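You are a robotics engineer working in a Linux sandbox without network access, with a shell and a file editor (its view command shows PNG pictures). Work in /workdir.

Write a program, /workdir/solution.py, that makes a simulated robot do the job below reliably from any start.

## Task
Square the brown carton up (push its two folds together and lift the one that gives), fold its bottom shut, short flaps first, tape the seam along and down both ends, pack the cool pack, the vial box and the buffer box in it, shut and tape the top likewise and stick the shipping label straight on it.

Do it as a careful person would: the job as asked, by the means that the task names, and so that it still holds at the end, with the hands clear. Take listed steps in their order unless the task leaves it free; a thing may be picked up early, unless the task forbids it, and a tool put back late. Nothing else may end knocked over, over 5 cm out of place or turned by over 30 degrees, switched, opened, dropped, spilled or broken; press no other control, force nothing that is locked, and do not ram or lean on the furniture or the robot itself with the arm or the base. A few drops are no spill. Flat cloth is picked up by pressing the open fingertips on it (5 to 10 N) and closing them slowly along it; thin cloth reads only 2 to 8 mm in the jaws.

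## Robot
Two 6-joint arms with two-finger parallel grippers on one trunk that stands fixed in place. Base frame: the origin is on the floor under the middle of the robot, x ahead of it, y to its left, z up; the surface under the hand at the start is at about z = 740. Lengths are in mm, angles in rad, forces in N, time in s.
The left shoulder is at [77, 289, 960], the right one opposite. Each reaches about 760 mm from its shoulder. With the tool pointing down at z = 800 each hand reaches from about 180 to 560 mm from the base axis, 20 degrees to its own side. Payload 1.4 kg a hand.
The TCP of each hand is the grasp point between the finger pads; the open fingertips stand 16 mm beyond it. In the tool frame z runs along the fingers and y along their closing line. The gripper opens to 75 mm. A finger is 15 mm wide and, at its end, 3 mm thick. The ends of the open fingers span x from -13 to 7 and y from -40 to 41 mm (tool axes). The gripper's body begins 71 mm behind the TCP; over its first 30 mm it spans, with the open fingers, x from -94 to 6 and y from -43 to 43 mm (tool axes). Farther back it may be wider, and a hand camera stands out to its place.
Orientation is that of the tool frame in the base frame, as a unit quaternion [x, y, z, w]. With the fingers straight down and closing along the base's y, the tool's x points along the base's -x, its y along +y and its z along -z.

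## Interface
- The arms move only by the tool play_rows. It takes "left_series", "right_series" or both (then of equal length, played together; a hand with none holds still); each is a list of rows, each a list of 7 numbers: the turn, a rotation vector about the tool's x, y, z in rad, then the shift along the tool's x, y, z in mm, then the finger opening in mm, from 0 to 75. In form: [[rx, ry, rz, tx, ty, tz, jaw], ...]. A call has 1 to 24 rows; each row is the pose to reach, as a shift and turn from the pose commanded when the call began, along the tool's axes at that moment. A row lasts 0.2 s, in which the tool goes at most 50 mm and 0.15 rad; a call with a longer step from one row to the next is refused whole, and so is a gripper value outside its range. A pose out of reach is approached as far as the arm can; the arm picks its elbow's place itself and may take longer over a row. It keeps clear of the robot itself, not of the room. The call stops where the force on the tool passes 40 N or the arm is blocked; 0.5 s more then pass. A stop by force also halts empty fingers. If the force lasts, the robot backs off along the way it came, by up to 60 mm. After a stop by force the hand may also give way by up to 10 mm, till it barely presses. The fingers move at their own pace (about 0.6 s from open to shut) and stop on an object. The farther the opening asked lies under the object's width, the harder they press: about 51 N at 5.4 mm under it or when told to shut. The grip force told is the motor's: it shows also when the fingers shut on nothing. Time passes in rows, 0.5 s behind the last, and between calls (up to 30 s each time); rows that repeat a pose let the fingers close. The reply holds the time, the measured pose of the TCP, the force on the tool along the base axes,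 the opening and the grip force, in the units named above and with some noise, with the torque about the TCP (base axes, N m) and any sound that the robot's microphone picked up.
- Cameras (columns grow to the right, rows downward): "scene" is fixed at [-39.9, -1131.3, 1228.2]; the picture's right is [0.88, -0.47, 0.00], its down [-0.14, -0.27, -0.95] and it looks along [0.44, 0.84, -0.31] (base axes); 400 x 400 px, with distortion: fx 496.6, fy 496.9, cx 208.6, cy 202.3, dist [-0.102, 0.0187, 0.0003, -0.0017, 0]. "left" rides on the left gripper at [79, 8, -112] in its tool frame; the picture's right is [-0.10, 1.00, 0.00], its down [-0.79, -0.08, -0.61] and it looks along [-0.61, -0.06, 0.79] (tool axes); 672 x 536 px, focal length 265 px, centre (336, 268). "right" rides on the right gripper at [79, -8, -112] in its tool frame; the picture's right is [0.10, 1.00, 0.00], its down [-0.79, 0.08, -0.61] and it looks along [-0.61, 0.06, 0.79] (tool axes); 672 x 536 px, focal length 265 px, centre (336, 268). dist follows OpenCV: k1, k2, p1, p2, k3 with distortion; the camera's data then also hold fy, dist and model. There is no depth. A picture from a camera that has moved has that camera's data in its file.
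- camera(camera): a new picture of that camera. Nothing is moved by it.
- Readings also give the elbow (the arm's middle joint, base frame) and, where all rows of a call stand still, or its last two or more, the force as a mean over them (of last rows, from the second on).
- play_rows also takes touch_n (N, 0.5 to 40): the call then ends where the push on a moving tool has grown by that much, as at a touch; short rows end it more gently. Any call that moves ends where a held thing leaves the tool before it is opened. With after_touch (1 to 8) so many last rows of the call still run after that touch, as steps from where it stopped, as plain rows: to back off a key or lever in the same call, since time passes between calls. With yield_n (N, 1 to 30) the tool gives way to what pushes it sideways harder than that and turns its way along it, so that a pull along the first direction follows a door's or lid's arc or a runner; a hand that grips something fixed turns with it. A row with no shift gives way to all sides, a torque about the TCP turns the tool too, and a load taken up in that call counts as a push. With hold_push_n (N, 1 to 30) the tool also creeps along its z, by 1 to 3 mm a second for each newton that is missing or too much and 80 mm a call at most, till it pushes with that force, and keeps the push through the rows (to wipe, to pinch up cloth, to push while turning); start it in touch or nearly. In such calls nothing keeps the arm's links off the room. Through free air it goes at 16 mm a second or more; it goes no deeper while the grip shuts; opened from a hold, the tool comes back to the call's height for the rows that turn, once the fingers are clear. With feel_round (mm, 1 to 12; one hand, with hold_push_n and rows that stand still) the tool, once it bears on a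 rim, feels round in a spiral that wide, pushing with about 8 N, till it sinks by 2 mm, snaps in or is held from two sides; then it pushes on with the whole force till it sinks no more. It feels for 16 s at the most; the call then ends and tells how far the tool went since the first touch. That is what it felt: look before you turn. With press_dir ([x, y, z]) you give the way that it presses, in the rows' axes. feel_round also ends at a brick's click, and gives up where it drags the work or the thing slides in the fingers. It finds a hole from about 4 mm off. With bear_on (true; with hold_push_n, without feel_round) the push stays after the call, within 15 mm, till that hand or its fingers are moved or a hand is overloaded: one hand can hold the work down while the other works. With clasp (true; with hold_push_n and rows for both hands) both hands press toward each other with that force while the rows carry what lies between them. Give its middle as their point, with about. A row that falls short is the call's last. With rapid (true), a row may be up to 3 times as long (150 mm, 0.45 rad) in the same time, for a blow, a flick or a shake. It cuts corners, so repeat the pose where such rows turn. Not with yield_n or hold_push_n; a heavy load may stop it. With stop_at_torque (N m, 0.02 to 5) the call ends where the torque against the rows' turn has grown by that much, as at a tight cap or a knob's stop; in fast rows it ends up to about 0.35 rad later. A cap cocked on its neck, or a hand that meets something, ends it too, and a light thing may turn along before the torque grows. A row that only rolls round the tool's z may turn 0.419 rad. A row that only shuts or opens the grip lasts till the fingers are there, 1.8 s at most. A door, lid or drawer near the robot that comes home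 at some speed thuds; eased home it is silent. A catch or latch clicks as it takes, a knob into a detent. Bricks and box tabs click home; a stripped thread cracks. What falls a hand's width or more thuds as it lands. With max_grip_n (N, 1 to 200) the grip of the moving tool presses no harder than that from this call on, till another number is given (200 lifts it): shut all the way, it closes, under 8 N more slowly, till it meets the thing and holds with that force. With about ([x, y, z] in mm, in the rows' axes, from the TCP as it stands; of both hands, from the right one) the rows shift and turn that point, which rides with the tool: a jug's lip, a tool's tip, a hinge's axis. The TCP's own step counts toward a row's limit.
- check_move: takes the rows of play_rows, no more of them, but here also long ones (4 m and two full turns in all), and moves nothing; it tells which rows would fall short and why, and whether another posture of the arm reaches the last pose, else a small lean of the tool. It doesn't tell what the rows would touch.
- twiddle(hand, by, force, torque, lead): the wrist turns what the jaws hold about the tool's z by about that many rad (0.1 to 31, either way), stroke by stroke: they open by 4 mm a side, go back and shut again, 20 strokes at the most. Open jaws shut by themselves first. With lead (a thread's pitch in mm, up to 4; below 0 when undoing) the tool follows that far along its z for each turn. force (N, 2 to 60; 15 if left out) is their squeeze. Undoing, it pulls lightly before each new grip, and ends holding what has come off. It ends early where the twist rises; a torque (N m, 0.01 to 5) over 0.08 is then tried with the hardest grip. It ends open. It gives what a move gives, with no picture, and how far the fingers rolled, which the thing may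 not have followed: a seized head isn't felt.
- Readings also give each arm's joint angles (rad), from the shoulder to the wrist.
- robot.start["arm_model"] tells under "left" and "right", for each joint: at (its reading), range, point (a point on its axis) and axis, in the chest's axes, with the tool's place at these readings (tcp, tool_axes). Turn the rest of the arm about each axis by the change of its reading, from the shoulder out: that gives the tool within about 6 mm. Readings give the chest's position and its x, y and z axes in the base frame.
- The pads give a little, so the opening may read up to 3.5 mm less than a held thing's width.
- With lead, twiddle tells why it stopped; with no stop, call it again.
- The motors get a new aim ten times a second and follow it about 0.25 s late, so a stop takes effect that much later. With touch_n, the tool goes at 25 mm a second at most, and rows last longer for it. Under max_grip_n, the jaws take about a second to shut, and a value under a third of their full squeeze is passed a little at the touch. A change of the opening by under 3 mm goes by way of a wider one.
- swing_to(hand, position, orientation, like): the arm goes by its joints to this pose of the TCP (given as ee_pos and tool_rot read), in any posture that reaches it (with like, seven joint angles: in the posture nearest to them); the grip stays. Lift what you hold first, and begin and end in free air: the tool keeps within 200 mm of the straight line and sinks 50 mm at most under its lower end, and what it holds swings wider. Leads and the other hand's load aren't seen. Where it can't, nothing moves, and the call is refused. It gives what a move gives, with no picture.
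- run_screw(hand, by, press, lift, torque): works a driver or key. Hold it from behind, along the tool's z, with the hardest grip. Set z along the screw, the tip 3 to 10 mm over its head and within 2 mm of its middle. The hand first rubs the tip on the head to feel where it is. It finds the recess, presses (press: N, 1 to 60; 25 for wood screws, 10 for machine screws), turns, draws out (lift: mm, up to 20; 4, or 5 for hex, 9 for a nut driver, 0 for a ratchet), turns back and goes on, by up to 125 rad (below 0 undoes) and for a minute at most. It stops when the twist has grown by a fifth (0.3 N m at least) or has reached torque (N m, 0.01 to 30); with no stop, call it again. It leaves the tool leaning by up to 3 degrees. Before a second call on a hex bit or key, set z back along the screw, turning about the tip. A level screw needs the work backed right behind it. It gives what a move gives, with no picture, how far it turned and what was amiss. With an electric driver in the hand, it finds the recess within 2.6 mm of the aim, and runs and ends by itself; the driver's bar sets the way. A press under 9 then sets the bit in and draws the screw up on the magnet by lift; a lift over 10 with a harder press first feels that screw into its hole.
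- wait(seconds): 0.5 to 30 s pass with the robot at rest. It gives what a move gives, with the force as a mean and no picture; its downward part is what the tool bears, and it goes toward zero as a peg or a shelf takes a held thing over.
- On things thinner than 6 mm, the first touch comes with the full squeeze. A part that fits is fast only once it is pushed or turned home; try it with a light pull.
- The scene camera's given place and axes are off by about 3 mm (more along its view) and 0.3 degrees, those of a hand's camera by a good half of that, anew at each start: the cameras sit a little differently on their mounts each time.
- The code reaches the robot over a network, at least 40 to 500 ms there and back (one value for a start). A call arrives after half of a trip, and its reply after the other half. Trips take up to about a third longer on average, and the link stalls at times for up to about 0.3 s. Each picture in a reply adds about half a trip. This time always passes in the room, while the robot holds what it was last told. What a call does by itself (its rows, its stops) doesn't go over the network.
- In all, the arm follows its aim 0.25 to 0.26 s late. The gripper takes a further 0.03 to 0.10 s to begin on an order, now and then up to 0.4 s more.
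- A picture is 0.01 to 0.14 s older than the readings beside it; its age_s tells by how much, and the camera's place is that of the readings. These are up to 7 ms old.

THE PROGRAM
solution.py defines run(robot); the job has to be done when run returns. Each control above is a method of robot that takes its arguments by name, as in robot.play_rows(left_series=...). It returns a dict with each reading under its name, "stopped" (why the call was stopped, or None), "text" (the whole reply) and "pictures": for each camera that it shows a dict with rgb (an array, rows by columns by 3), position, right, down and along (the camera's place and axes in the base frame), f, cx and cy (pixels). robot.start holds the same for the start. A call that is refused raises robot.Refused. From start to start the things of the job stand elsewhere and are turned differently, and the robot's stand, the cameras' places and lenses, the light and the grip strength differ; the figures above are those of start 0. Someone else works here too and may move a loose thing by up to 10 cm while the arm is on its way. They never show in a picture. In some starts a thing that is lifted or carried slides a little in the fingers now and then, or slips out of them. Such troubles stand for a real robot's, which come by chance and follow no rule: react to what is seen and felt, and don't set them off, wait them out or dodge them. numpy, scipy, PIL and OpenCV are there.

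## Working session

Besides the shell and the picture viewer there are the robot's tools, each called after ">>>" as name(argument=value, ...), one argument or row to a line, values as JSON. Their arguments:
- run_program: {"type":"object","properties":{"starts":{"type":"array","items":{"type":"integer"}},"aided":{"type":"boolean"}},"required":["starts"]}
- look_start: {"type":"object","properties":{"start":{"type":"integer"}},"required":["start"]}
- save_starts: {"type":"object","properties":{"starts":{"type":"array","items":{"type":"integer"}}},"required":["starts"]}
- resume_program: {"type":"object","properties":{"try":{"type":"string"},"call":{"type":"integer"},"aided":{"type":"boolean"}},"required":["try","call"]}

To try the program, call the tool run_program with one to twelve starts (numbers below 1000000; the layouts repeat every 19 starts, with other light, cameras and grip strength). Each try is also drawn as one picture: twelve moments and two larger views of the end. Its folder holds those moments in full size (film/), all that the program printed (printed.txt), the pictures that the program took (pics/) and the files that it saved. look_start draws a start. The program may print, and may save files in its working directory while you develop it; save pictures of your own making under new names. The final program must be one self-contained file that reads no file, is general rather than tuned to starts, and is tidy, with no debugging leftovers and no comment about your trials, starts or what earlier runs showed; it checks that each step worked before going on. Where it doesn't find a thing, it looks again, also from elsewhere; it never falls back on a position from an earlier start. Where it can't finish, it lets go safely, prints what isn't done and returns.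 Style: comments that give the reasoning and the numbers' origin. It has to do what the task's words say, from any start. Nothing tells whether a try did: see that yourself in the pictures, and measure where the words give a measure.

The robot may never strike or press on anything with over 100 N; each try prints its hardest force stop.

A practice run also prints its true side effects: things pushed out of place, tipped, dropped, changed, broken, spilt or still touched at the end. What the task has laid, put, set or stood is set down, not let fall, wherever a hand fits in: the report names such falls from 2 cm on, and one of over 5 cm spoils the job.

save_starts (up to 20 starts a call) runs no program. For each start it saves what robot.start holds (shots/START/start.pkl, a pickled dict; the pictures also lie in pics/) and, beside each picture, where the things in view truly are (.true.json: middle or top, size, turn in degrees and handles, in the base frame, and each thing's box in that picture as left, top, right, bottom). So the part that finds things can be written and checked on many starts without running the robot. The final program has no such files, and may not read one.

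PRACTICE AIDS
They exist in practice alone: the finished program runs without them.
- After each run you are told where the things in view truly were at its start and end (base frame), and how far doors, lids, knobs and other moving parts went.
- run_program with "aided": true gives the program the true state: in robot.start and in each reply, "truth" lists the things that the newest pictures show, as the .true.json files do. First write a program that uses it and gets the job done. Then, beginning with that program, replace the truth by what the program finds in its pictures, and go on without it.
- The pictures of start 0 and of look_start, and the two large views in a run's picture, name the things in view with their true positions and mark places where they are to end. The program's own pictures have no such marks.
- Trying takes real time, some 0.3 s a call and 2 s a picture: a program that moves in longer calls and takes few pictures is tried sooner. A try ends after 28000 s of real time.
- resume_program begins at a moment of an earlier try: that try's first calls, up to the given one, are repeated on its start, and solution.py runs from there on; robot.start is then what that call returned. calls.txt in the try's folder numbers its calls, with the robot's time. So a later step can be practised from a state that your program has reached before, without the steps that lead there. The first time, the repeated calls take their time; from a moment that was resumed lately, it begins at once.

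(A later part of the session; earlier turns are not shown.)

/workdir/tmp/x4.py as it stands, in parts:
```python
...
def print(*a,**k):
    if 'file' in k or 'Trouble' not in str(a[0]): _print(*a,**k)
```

View /workdir/tmp/m_top.png

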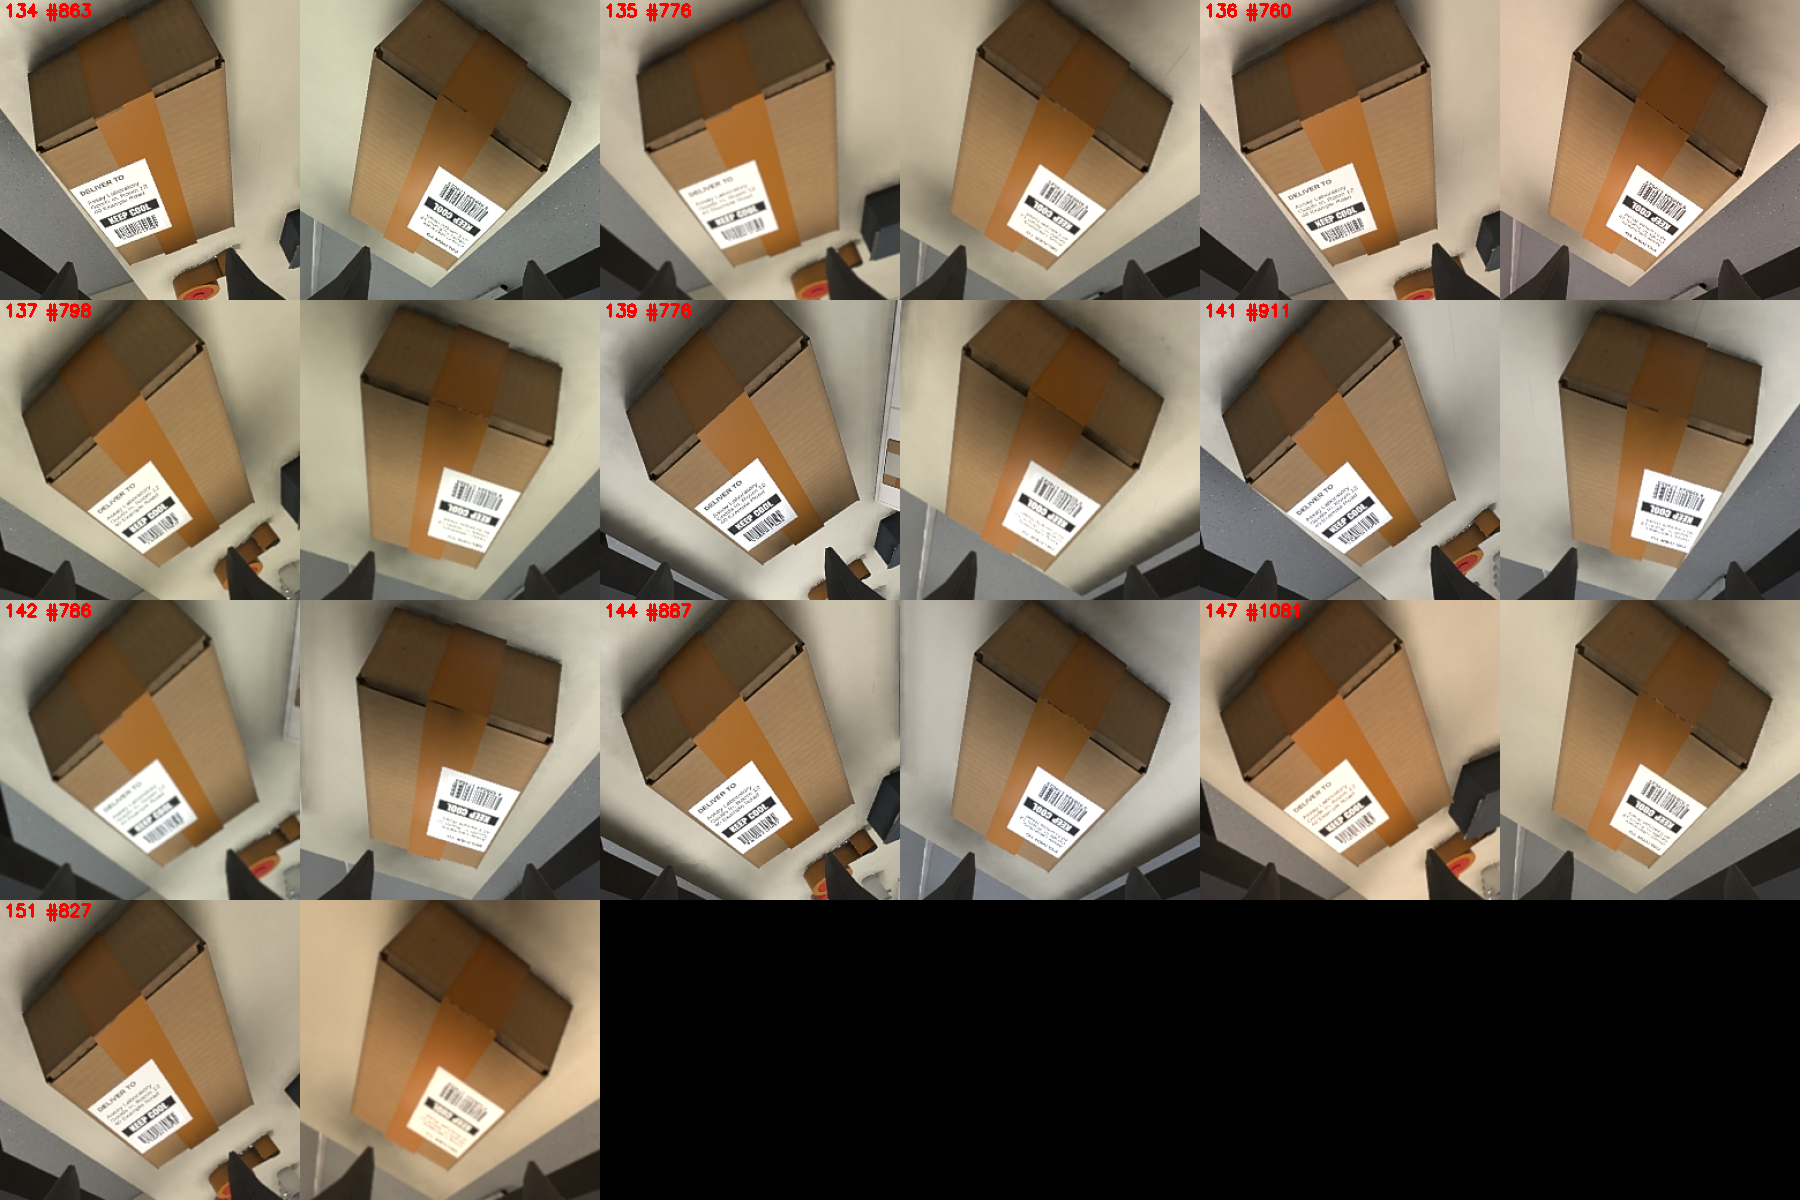

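View /workdir/tmp/m_bottom.png

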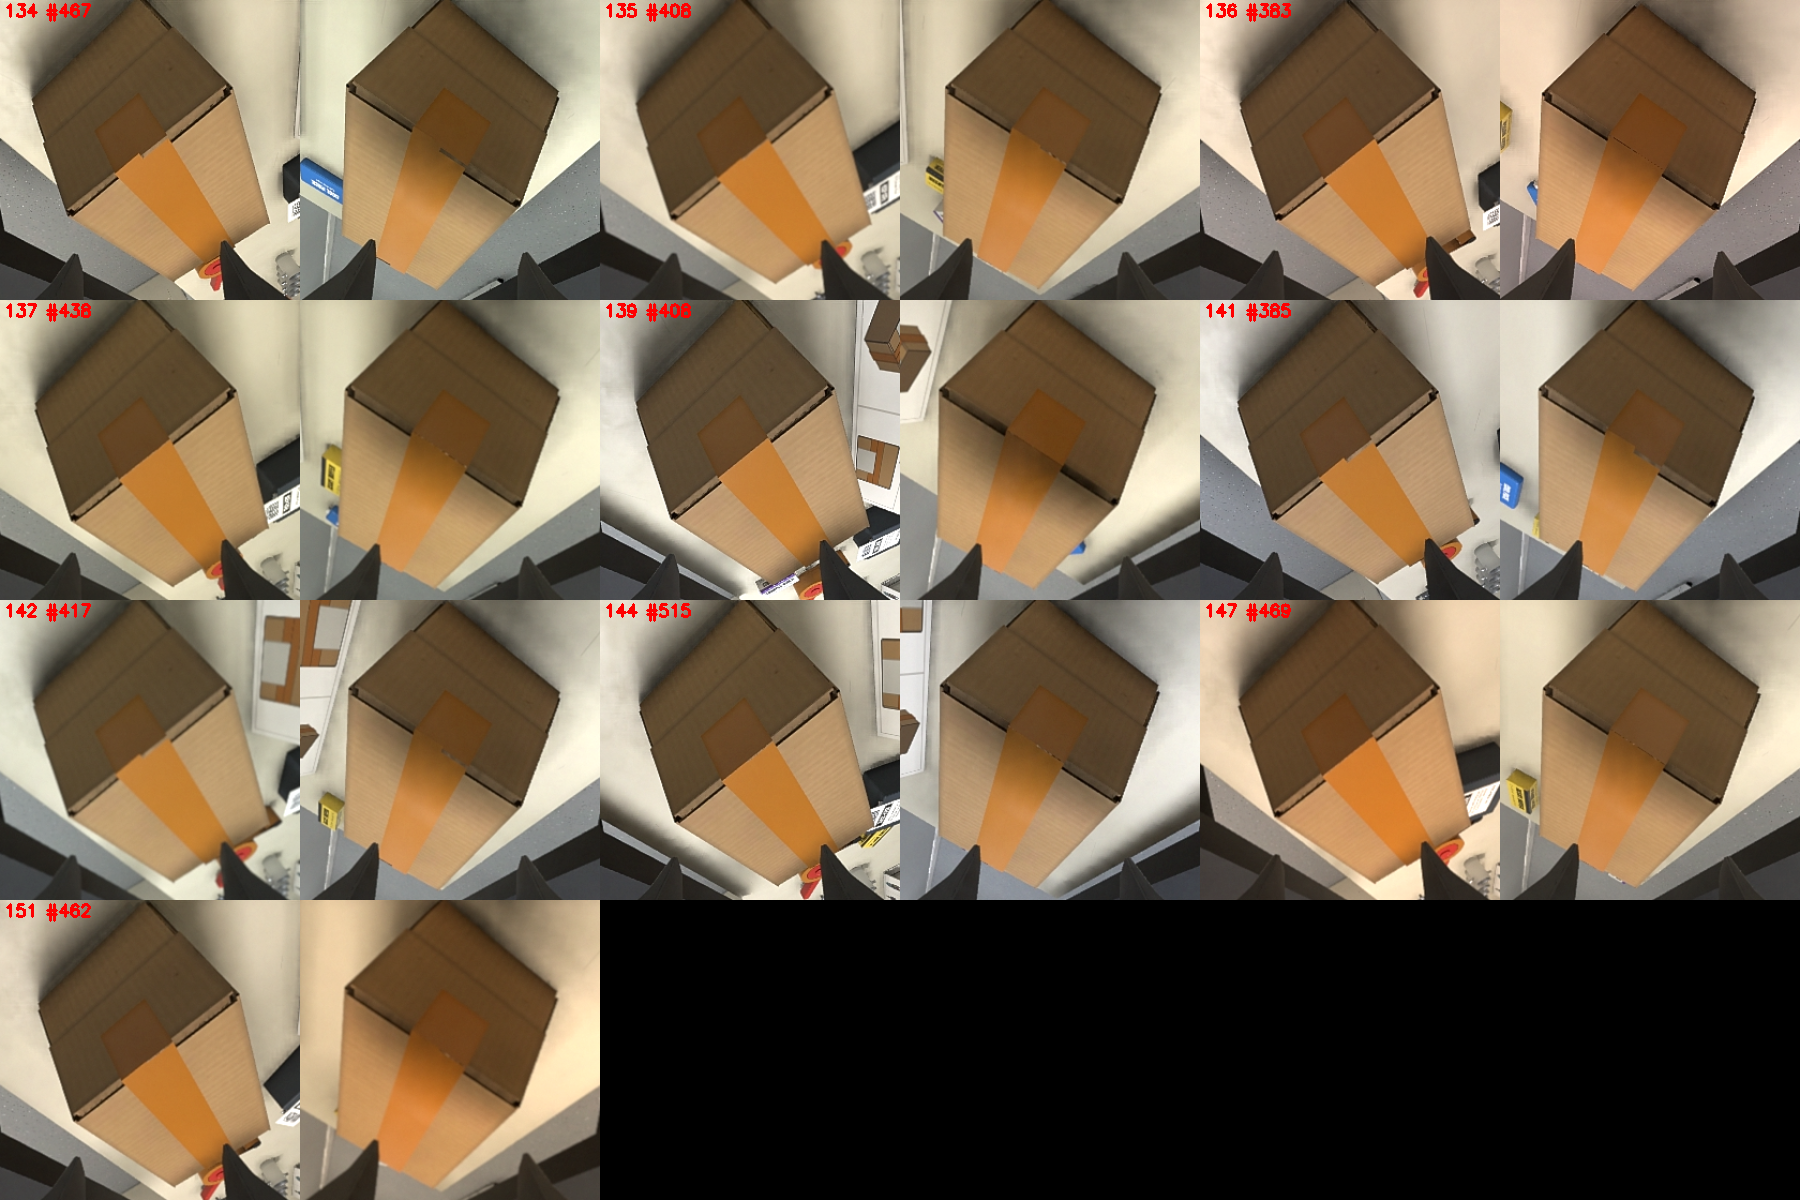

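View /workdir/tmp/m_in.png

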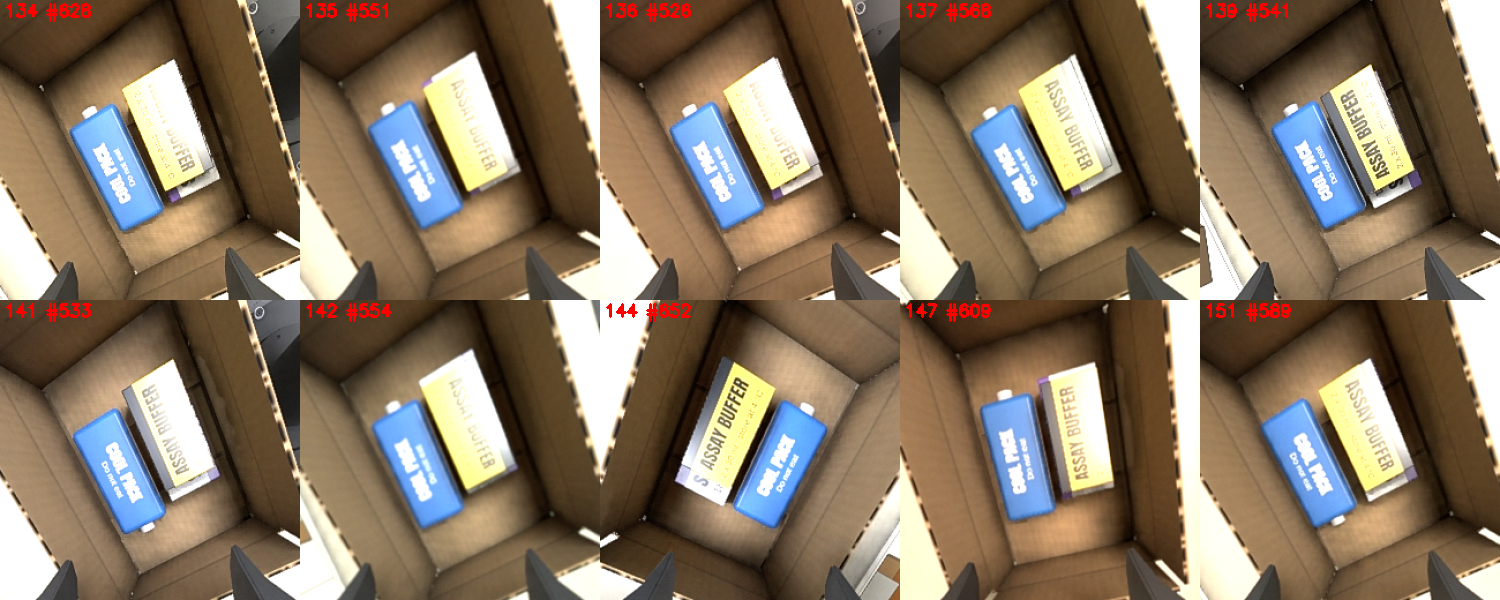

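```bash
cd /workdir && for s in 134 141 147; do echo "=== $s"; ls runs/088_start$s; cat runs/088_start$s/printed.txt | cut -c1-250; grep -n -i -E "left the tool|thud|refus|crack" runs/088_start$s/calls.txt | cut -c1-260; done; echo; for d in runs/088_start*; do echo $d $(grep -c -i thud $d/calls.txt) $(grep -c -i "left the tool" $d/calls.txt); done; head -5 runs/088_start134/calls.txt | cut -c1-300; grep -n "slipped out" solution.py
```

```text
=== 134
calls.txt
film
film.png
pics
printed.txt
solution.py
Trouble: the move was stopped: stopped in row 3 (right hand): the held thing left the tool; the commanded pose is now the measured one
The carton is packed, taped and labelled.
=== 141
calls.txt
film
film.png
pics
printed.txt
solution.py
Trouble: the move was stopped: stopped in row 7 (right hand): the held thing left the tool; the commanded pose is now the measured one
Trouble: the right arm does not reach [ 340. -168.  967.]
The carton is packed, taped and labelled.
=== 147
calls.txt
film
film.png
pics
printed.txt
solution.py
Trouble: the tape gun has slipped out
Trouble: the tape gun has slipped out
Trouble: the tape gun has slipped out
The carton is packed, taped and labelled.

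runs/088_start134 0 0
runs/088_start135 0 0
runs/088_start136 0 0
runs/088_start137 0 0
runs/088_start139 0 0
runs/088_start141 0 0
runs/088_start142 0 0
runs/088_start144 0 0
runs/088_start147 0 0
runs/088_start151 0 0
1 1.0 s swing_to
2 2.7 s play_rows
3 4.9 s swing_to
4 7.0 s play_rows
5 7.5 s camera
1685:        raise Failed(f'the {arm.thing.name} has slipped out')
1736:    was taken from, and one that has slipped out is looked for."""
```

View /workdir/runs/088_start147/film.png

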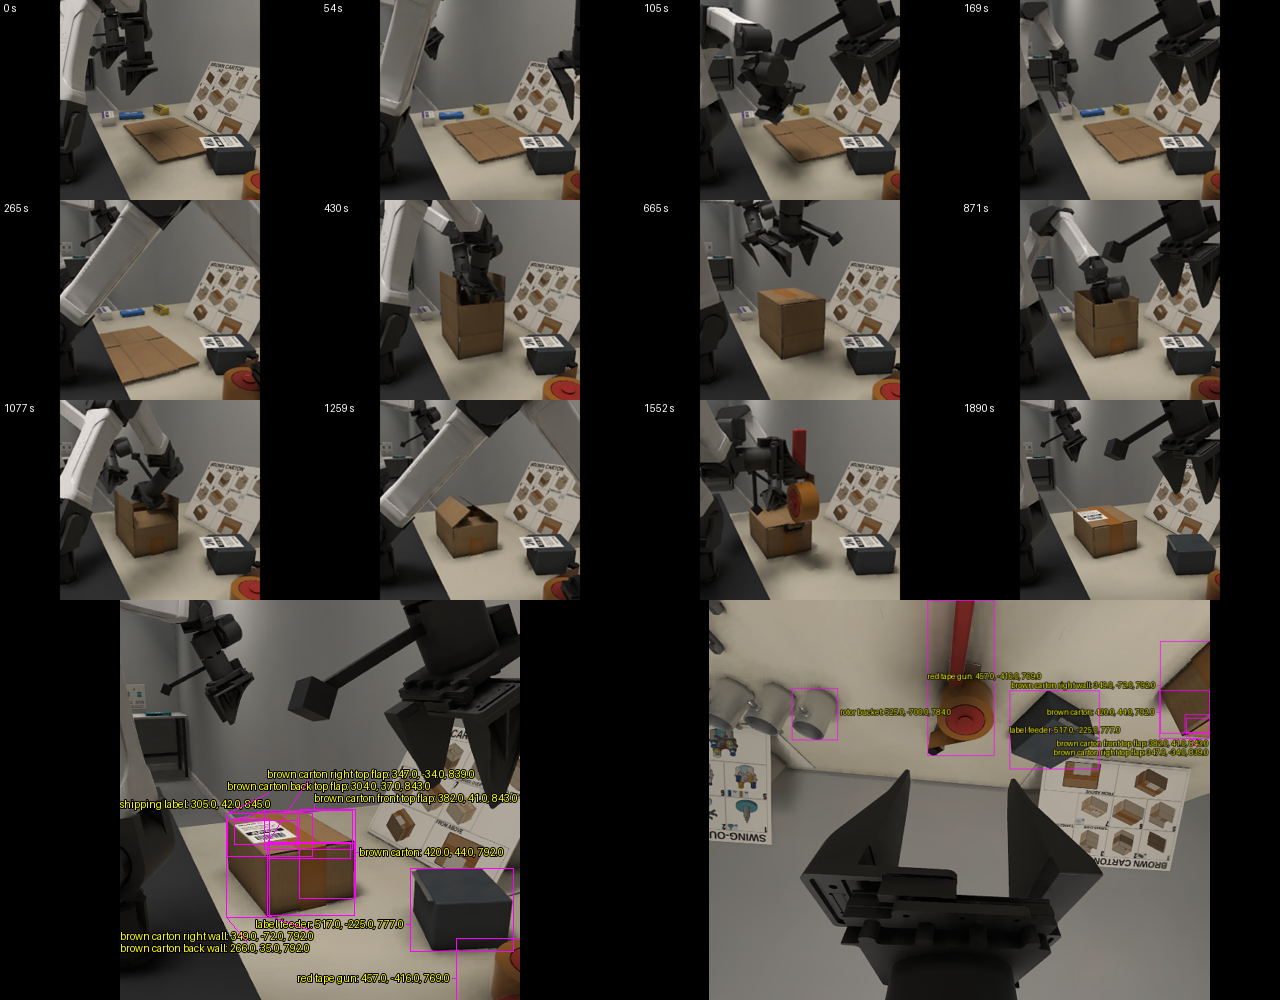

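```bash
cd /workdir && sed -n 1670,1790p solution.py; cat > dev/sheet.py <<'E'
import sys,glob,os,cv2,numpy as np
d,lo,hi,out=sys.argv[1],int(sys.argv[2]),int(sys.argv[3]),sys.argv[4]
cams=sys.argv[5].split(',') if len(sys.argv)>5 else ['right','scene','left']
fs=sorted((int(os.path.basename(f).split('_')[0]),f) for f in glob.glob(d+'/pics/*.png'))
t=[]
for n,f in fs:
    if lo<=n<=hi and any(c in os.path.basename(f) for c in cams):
        im=cv2.resize(cv2.imread(f),(160,128),interpolation=cv2.INTER_AREA)
        cv2.putText(im,os.path.basename(f)[:-4],(2,12),0,0.42,(0,255,255),1); t.append(im)
print(len(t))
k=12
while len(t)%k: t.append(t[0]*0)
cv2.imwrite(out,np.vstack([np.hstack(t[i:i+k]) for i in range(0,len(t),k)]))
E
for s in 134 141 147; do python3 dev/sheet.py runs/088_start$s 0 2000 tmp/s$s.png right,scene; done
```

```text
    if not there or abs(arm.width - thing.width) > 6:
        body.fingers(arm, jaw, max_grip_n=200)
        body.move({arm: [arm.eased(pose + 100 * Z)]})
        return False
    # The fingers have centred the thing between them.
    grasp = arm.pose.inv() @ thing.frame
    arm.hold(body.things.pop(name), grasp + Y * (grip.inv().p[1] - grasp.p[1]))
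    body.move({arm: [pose + 3 * Z, arm.eased(pose + 24 * Z, 0.03)]}, 7)
    body.move({arm: [arm.eased(pose + 70 * Z)]}, 20)
    check_hold(arm)
    return True


def check_hold(arm):
    if arm.width < arm.thing.width - 8:
        raise Failed(f'the {arm.thing.name} has slipped out')


def put(body, arm, frame, jaw=OPEN):
    """Sets the held thing down at a frame on the table and draws the hand back and up."""
    pose = arm.carrying(frame)
    travel(body, {arm: arm.eased(pose + 70 * Z)})
    body.move({arm: [arm.eased(pose + 25 * Z, 0.03)]}, 20)
    body.settle(arm, within=2, tries=2)
    body.move({arm: [pose - Z]}, 6)
    check_hold(arm)
    body.things[arm.thing.name] = arm.thing.moved(frame)
    arm.hold()
    body.fingers(arm, 0, 2)     # the table takes the weight over before the fingers open
    body.fingers(arm, jaw, 4, max_grip_n=200)
    out = pose - 50 * pose.R[:, 2]
    body.move({arm: [arm.eased(out, 0.03), arm.eased(out + 50 * Z)]})


def slide_rows(poses, way, press, pull):
    """Rows that bring fingertips down on something, draw it along and come up again."""
    first, last, down = poses[0], poses[-1], -press * Z
    # The hand trails its aim, so the force grows by only 1.6 N a row, for a soft landing.
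    landing = [(6, 0), (1, 0.8)] + [(0, min(force, press)) for force in np.arange(2.4, press + 3, 1.6)]
    return ([(first + up * Z, -force * Z) for up, force in landing]
            + [(pose, down + pull * way) for pose in poses[1:] + [last] * 2]
            + [(last + up * Z, share * down) for up, share in ((0, 1), (0, 0.4), (12, 0), (30, 0))])


def slide(body, name, ways, press, pull, jaw):
    """Draws a thing along under the fingertips ({arm: poses}). They hold on card about twice as
    well as that does on the table."""
    travel(body, {arm: arm.eased(poses[0] + 60 * Z) for arm, poses in ways.items()}, jaw)
    confirm(body, name, *ways)
    body.move({arm: [poses[0] + 14 * Z] for arm, poses in ways.items()}, 15)
    body.settle(*ways)
    body.press({arm: (TIP, slide_rows(poses, unit(poses[-1].p - poses[0].p), press, pull)) for arm, poses in ways.items()})
    body.move({arm: [arm.eased(poses[-1] + 70 * Z)] for arm, poses in ways.items()})


def back_off(body, arm):
    """Lets up any pressure and draws a hand back along its fingers and up, as far as it gets."""
    for way in (-25 * arm.meant.R[:, 2] + 10 * Z, 50 * Z, 50 * Z):
        try:
            body.move({arm: [arm.eased(arm.meant + way)]}, 15)
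        except Failed:
            pass


def let_go(body):
    """After a failure: gets both hands clear and empty. A thing still held goes back where it
    was taken from, and one that has slipped out is looked for."""
    for arm in body.both:
        if clearance(body, arm, arm.goal) < 25 or arm.push.any():
            back_off(body, arm)
    for arm in body.both:
        thing = arm.thing
        if thing and arm.width > thing.width - 8:
            put(body, arm, thing.frame)
        elif thing:
            under = arm.pose @ arm.grasp
            arm.hold()
            body.things[thing.name] = thing.moved(Pose((*under.p[:2], TABLE), rz(under.yaw)))
            body.fingers(arm, OPEN, max_grip_n=200)
    rest(body, *body.both)


# ------------------------------------------------------------- squaring up

def drag(body, goal):
    """Slides the flat carton's middle toward a goal under a fingertip of each hand, turning it
    by 50 degrees at most."""
    start = body.things['carton'].middle
    end = start.toward(goal, min(1, rad(50) / (start.gap(goal)[1] + 1e-9)))
    across = start.R.T @ rz(-wrap(end.yaw - start.yaw) / 2) @ Y * 105
    count = int(max(start.gap(end) / vec(10, 0.05))) + 2
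    ways = {}
    for arm in body.both:
        places = [start.toward(end, t) @ (across * arm.side) + 8 * Z for t in np.linspace(0, 1, count)]
        farthest = max(places, key=lambda place: np.linalg.norm(place - arm_base(arm.hand)))
        turn = arm.eased(Pose(farthest + 40 * Z, leaning(12 * arm.side, 5)), 0.25).R
        ways[arm] = [pointing(Pose(), place, turn) for place in places]
    slide(body, 'carton', ways, 5, 2.5, 0)
    body.things['carton'] = Flat(end @ Pose((0, SHORT, 0)))


# Squaring is told for the carton's frame F and the angle (degrees) of its end walls to the
# table. One hand is a stop at the lower fold; the other raises the opposite fold toward it.
# `side` is the stop's side.
FINGER_EDGE = vec(-28, 0, -2)   # a point on the fingers' slanted back edges
WALL_PEAK = 142                 # the walls go no farther than 135 degrees, and spring back from there to about 90


def stop_pose(F, side, lean=45.0, shift=(0, 0, 0)):
    return pointing(F, (vec(3, 116, -1) + shift) * (1, side, 1), leaning(side * lean))


def poke_pose(F, place):
    """Near the robot the wrist leans ahead, so that the camera stays off the robot's body."""
    return pointing(F, place, leaning(6, np.interp(F.p[0], (290, 350), (-4, 8))))


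def fold_place(angle, stop=LEFT_FOLD):
    """Where the upper fold is, with the lower one at y = stop."""
    return vec(3, stop - 2 * LONG - 2 * SHORT * np.cos(rad(angle)), BOARD + 2 * SHORT * np.sin(rad(angle)))

98
112
144
```

View /workdir/tmp/s134.png

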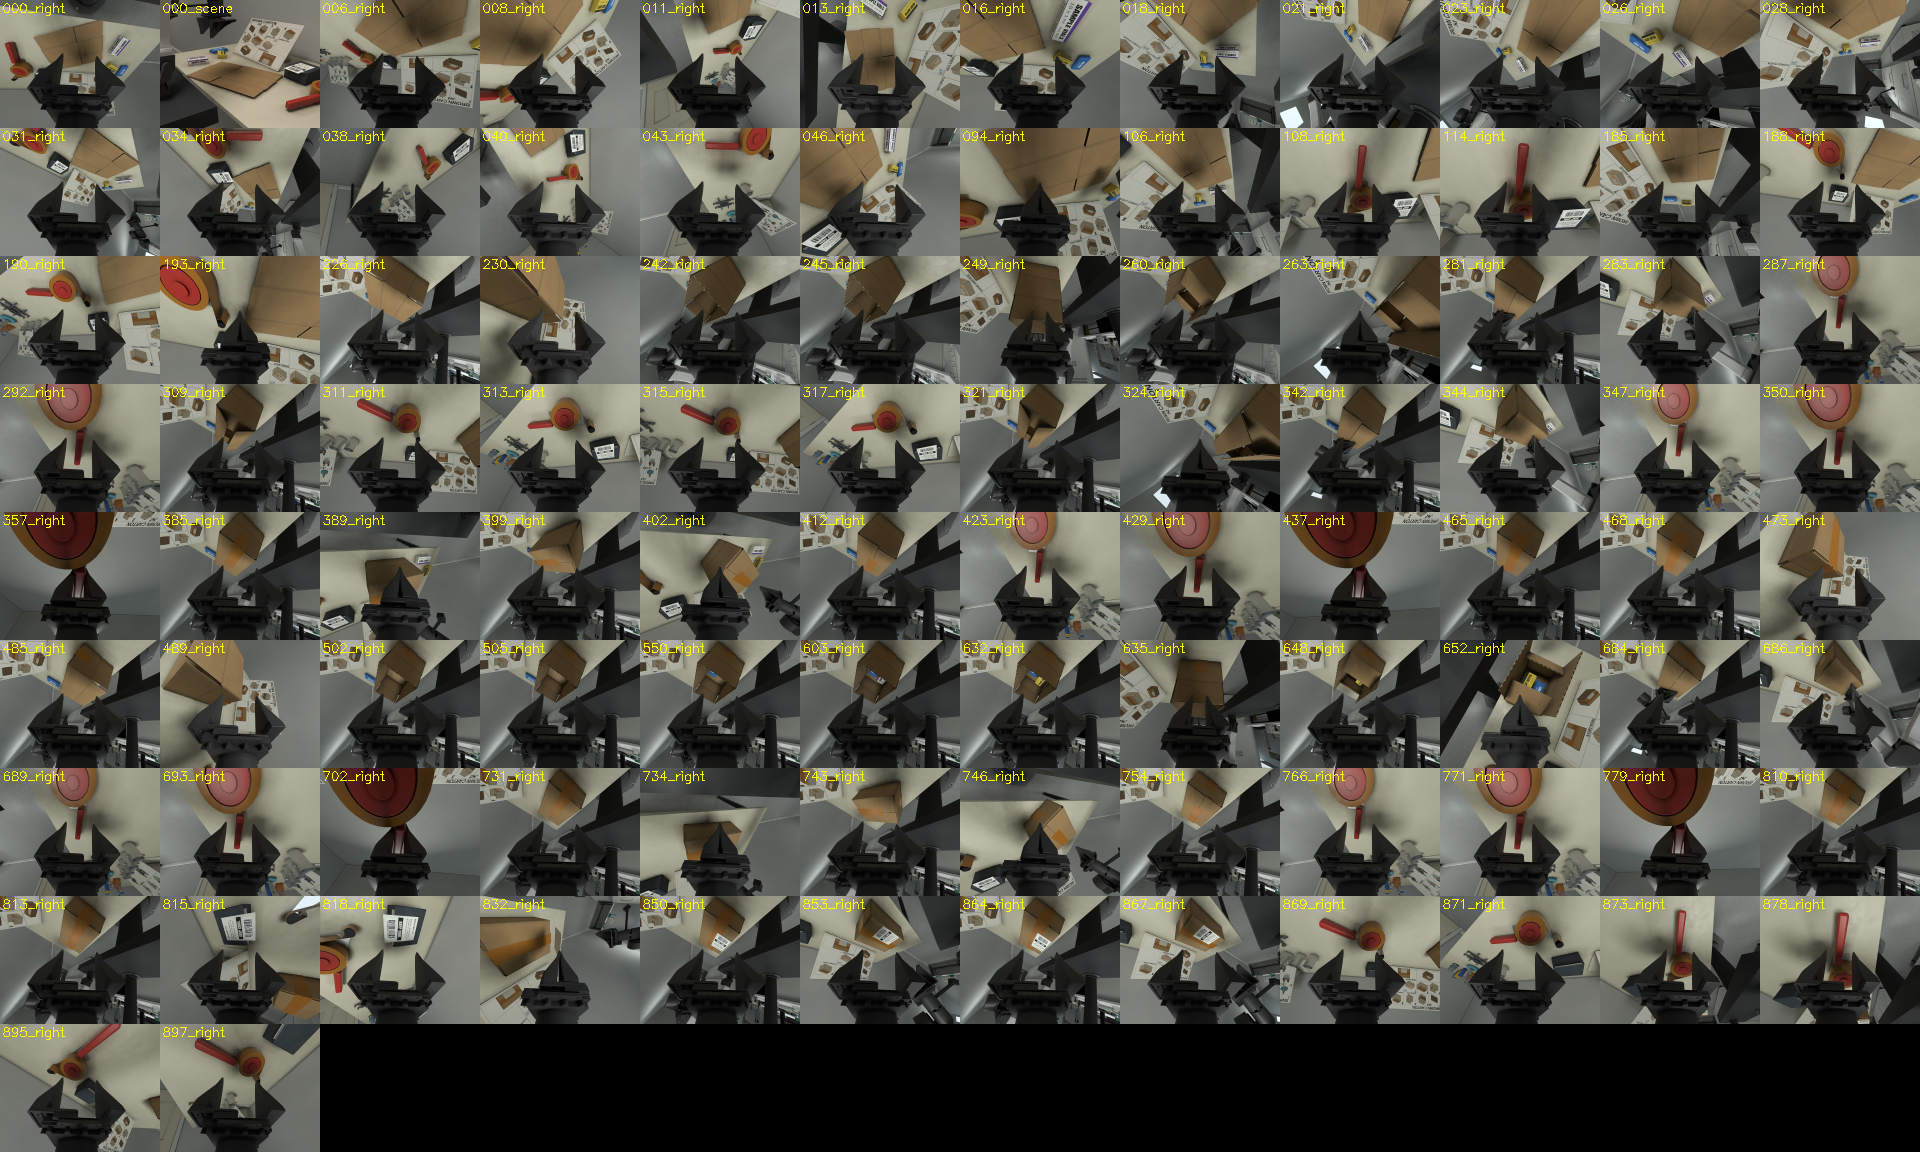

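View /workdir/tmp/s141.png

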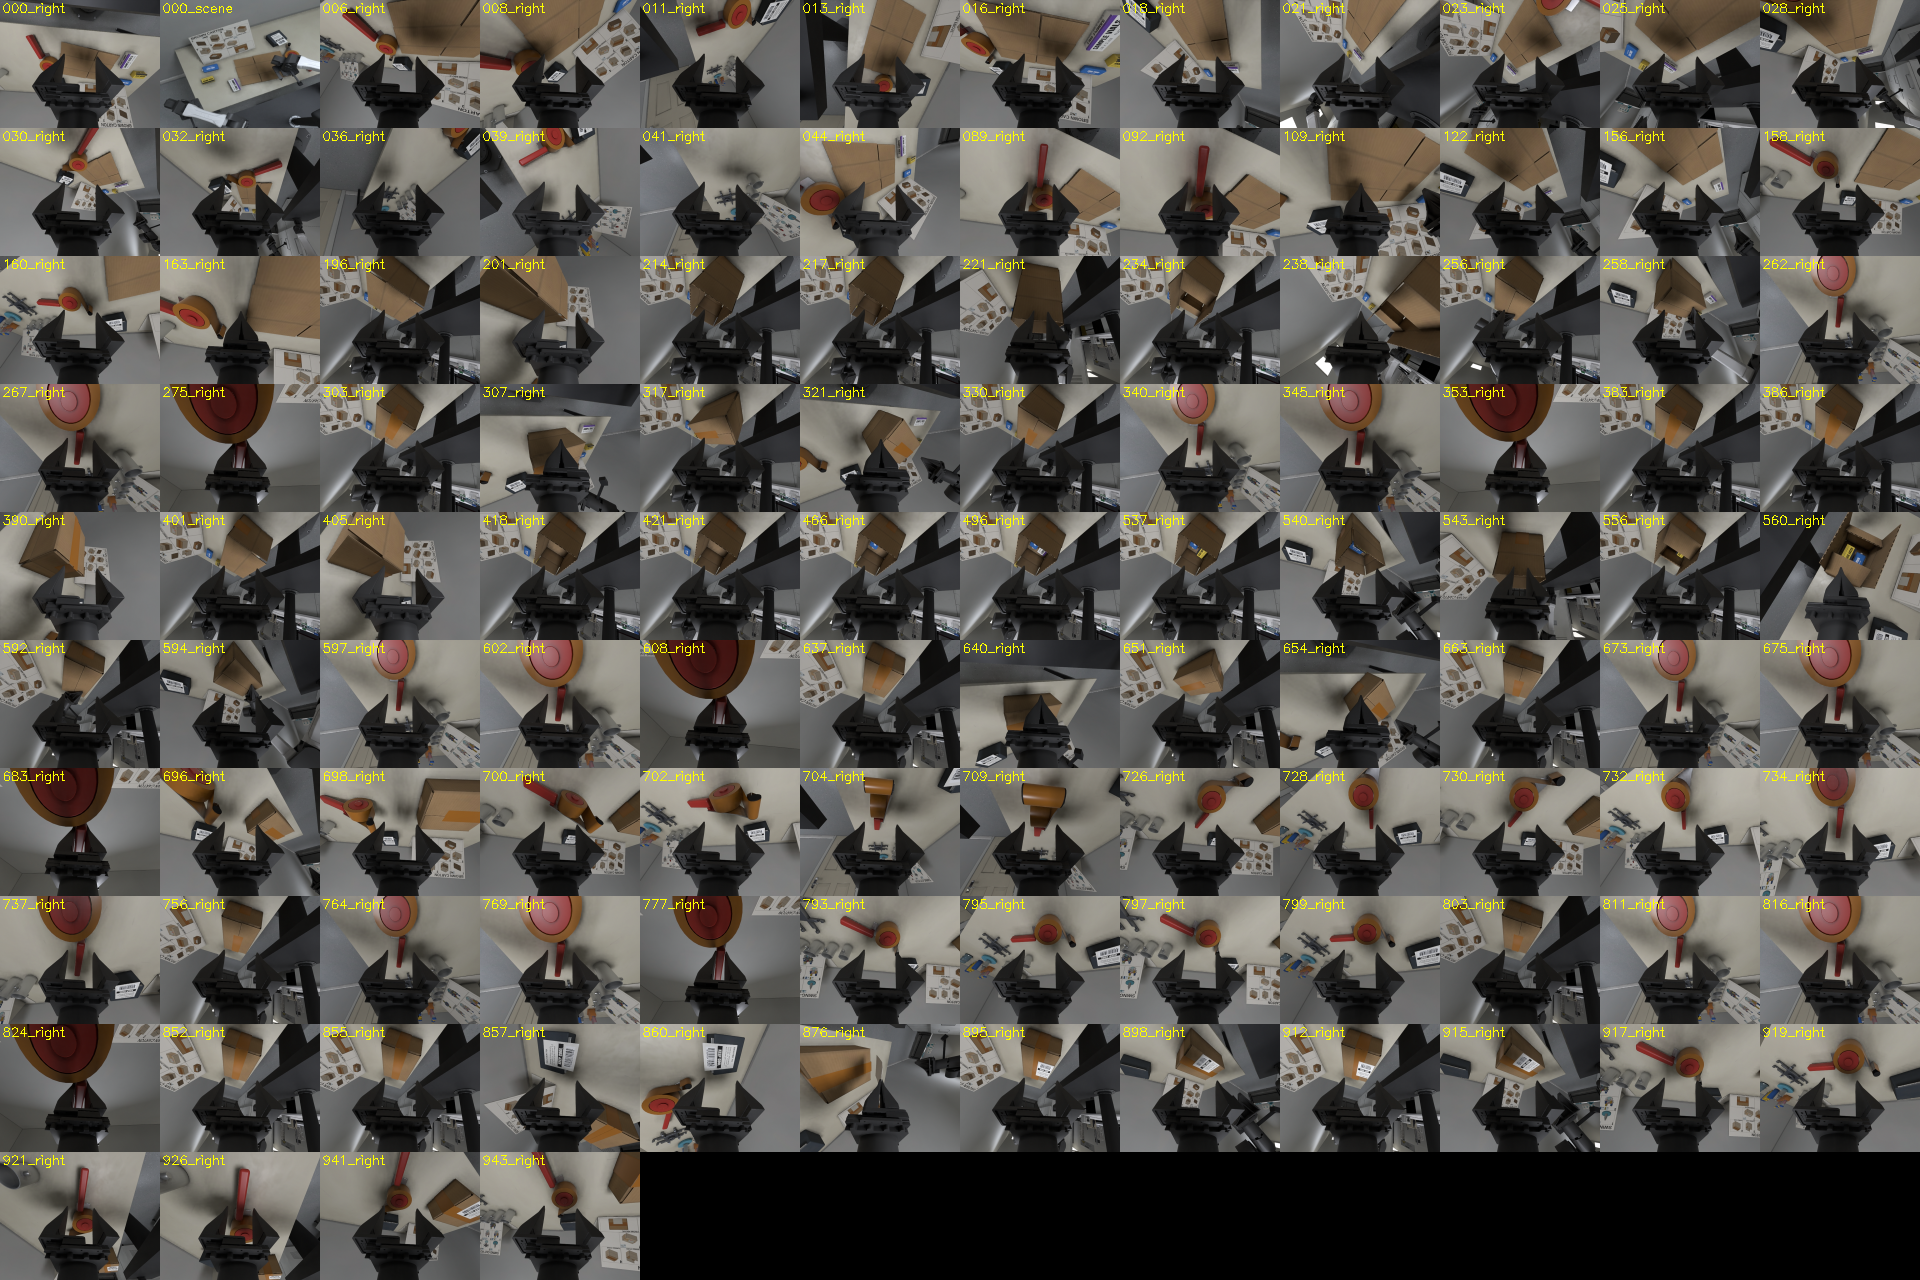

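View /workdir/tmp/s147.png

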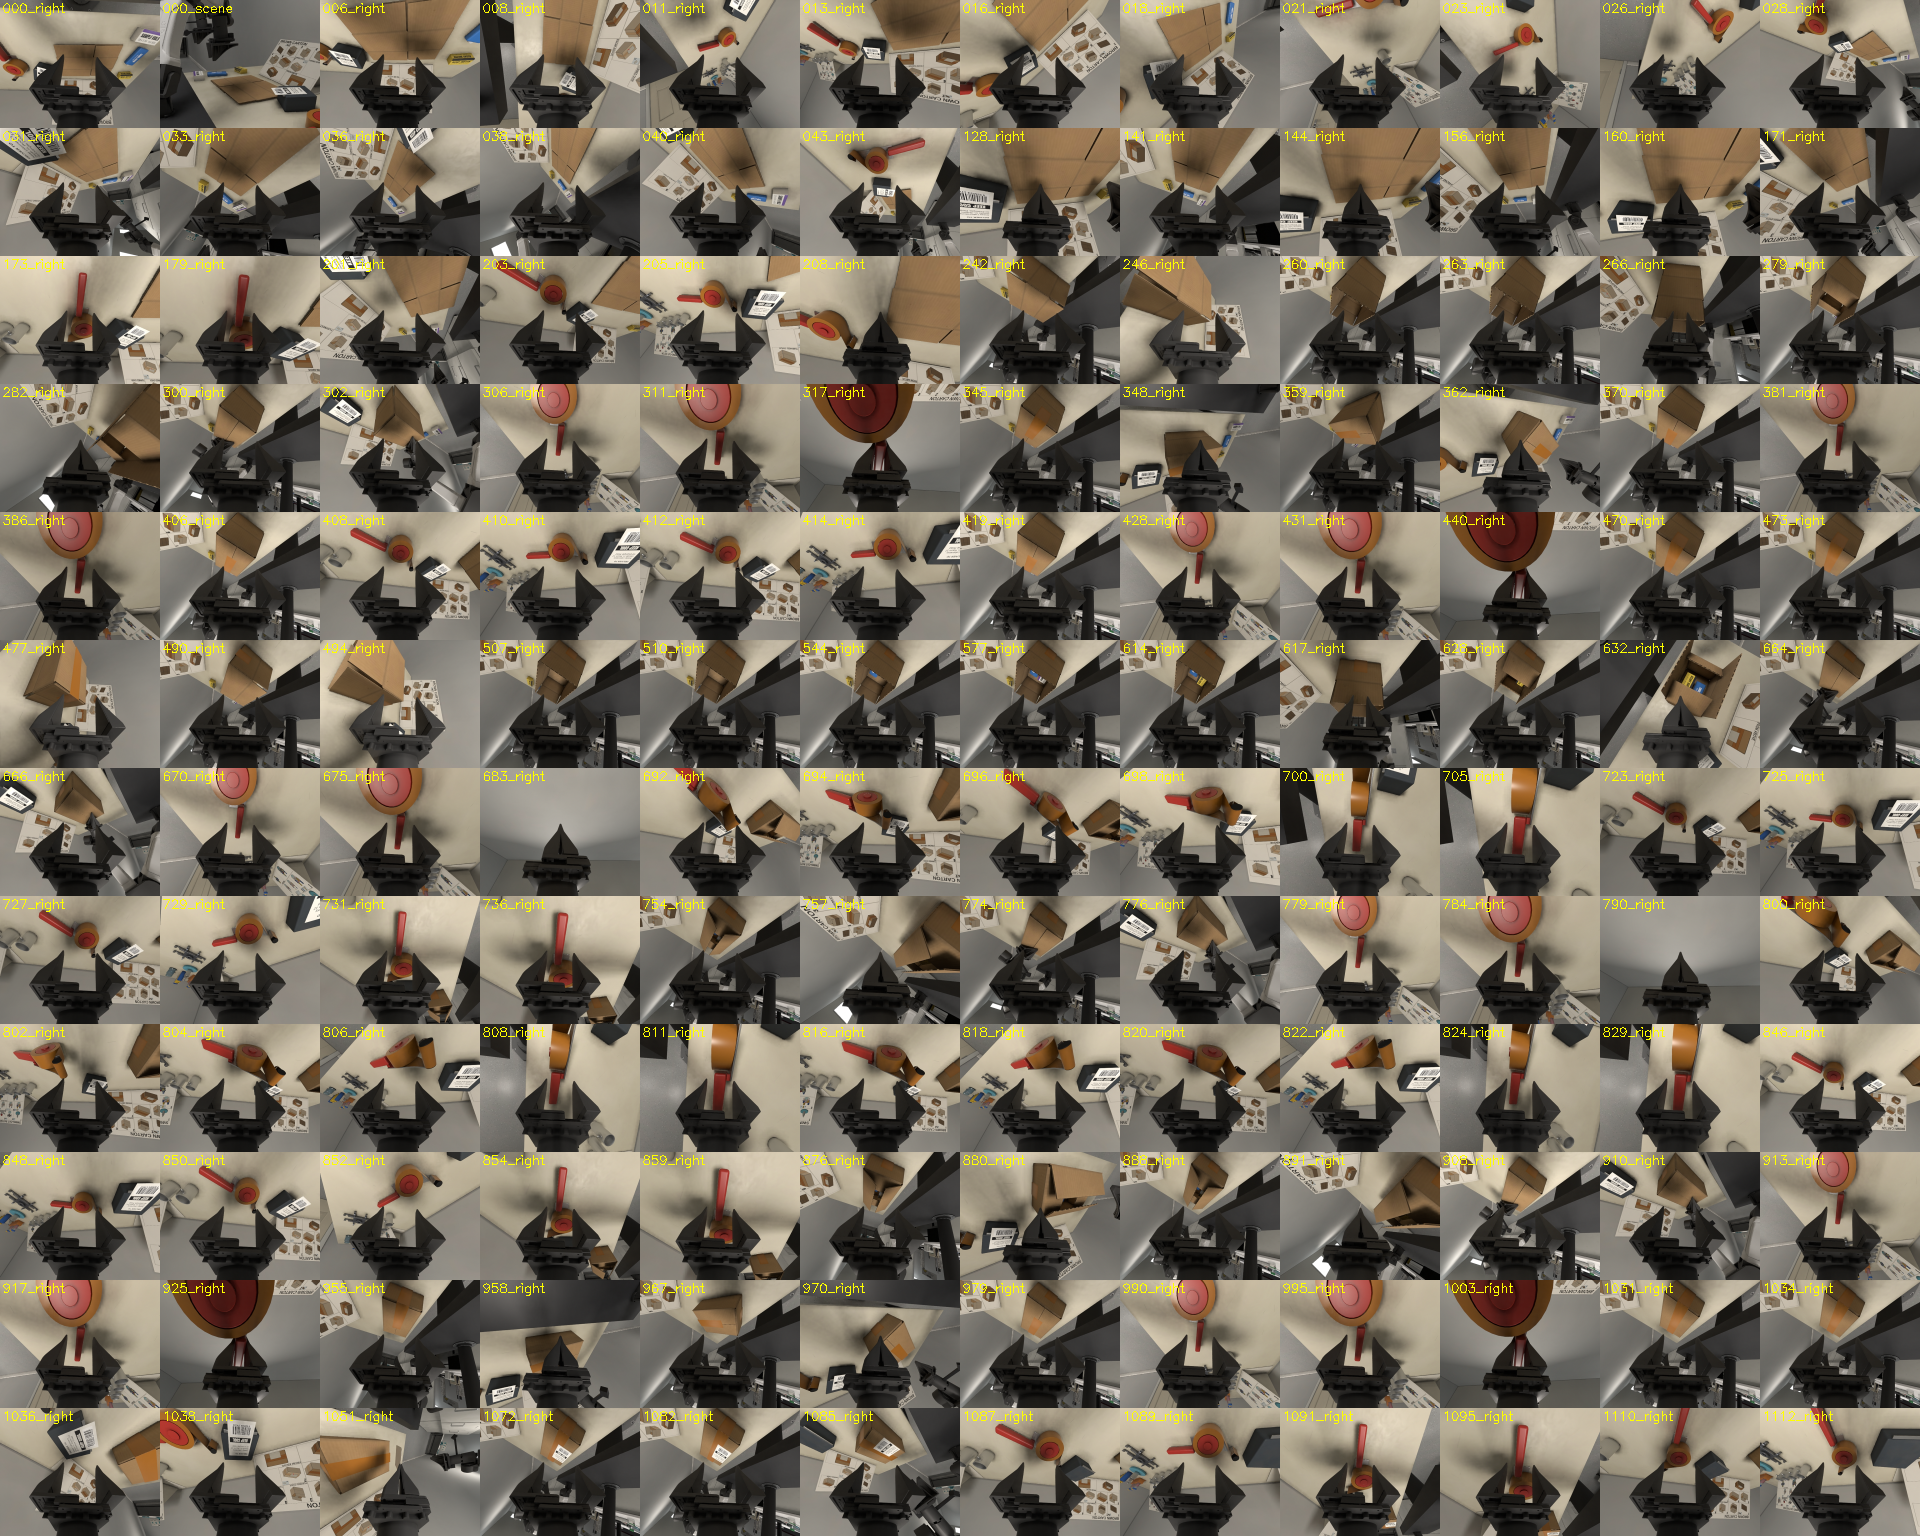

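```bash
cd /workdir && cmp solution.py runs/088_start147/solution.py && echo same; grep -n -E "open\(|truth|pickle|imwrite|imread|np\.load|np\.save" solution.py; grep -n -E "^(import|from) " solution.py; grep -n "print(" solution.py
```

```text
same
6:from a fresh look. The steps themselves are at the end of the file. Units are mm, rad and N.
8:import copy
9:import functools
10:import itertools
11:import re
13:import cv2
14:import numpy as np
15:from scipy import linalg, ndimage, sparse
16:from scipy.spatial.distance import cdist
17:from scipy.spatial.transform import Rotation
3003:            print('Trouble:', why)
3013:            print('Trouble in getting clear:', why)
3028:    print('Not done: ' + '; '.join(left_over) if left_over else 'The carton is packed, taped and labelled.')
```

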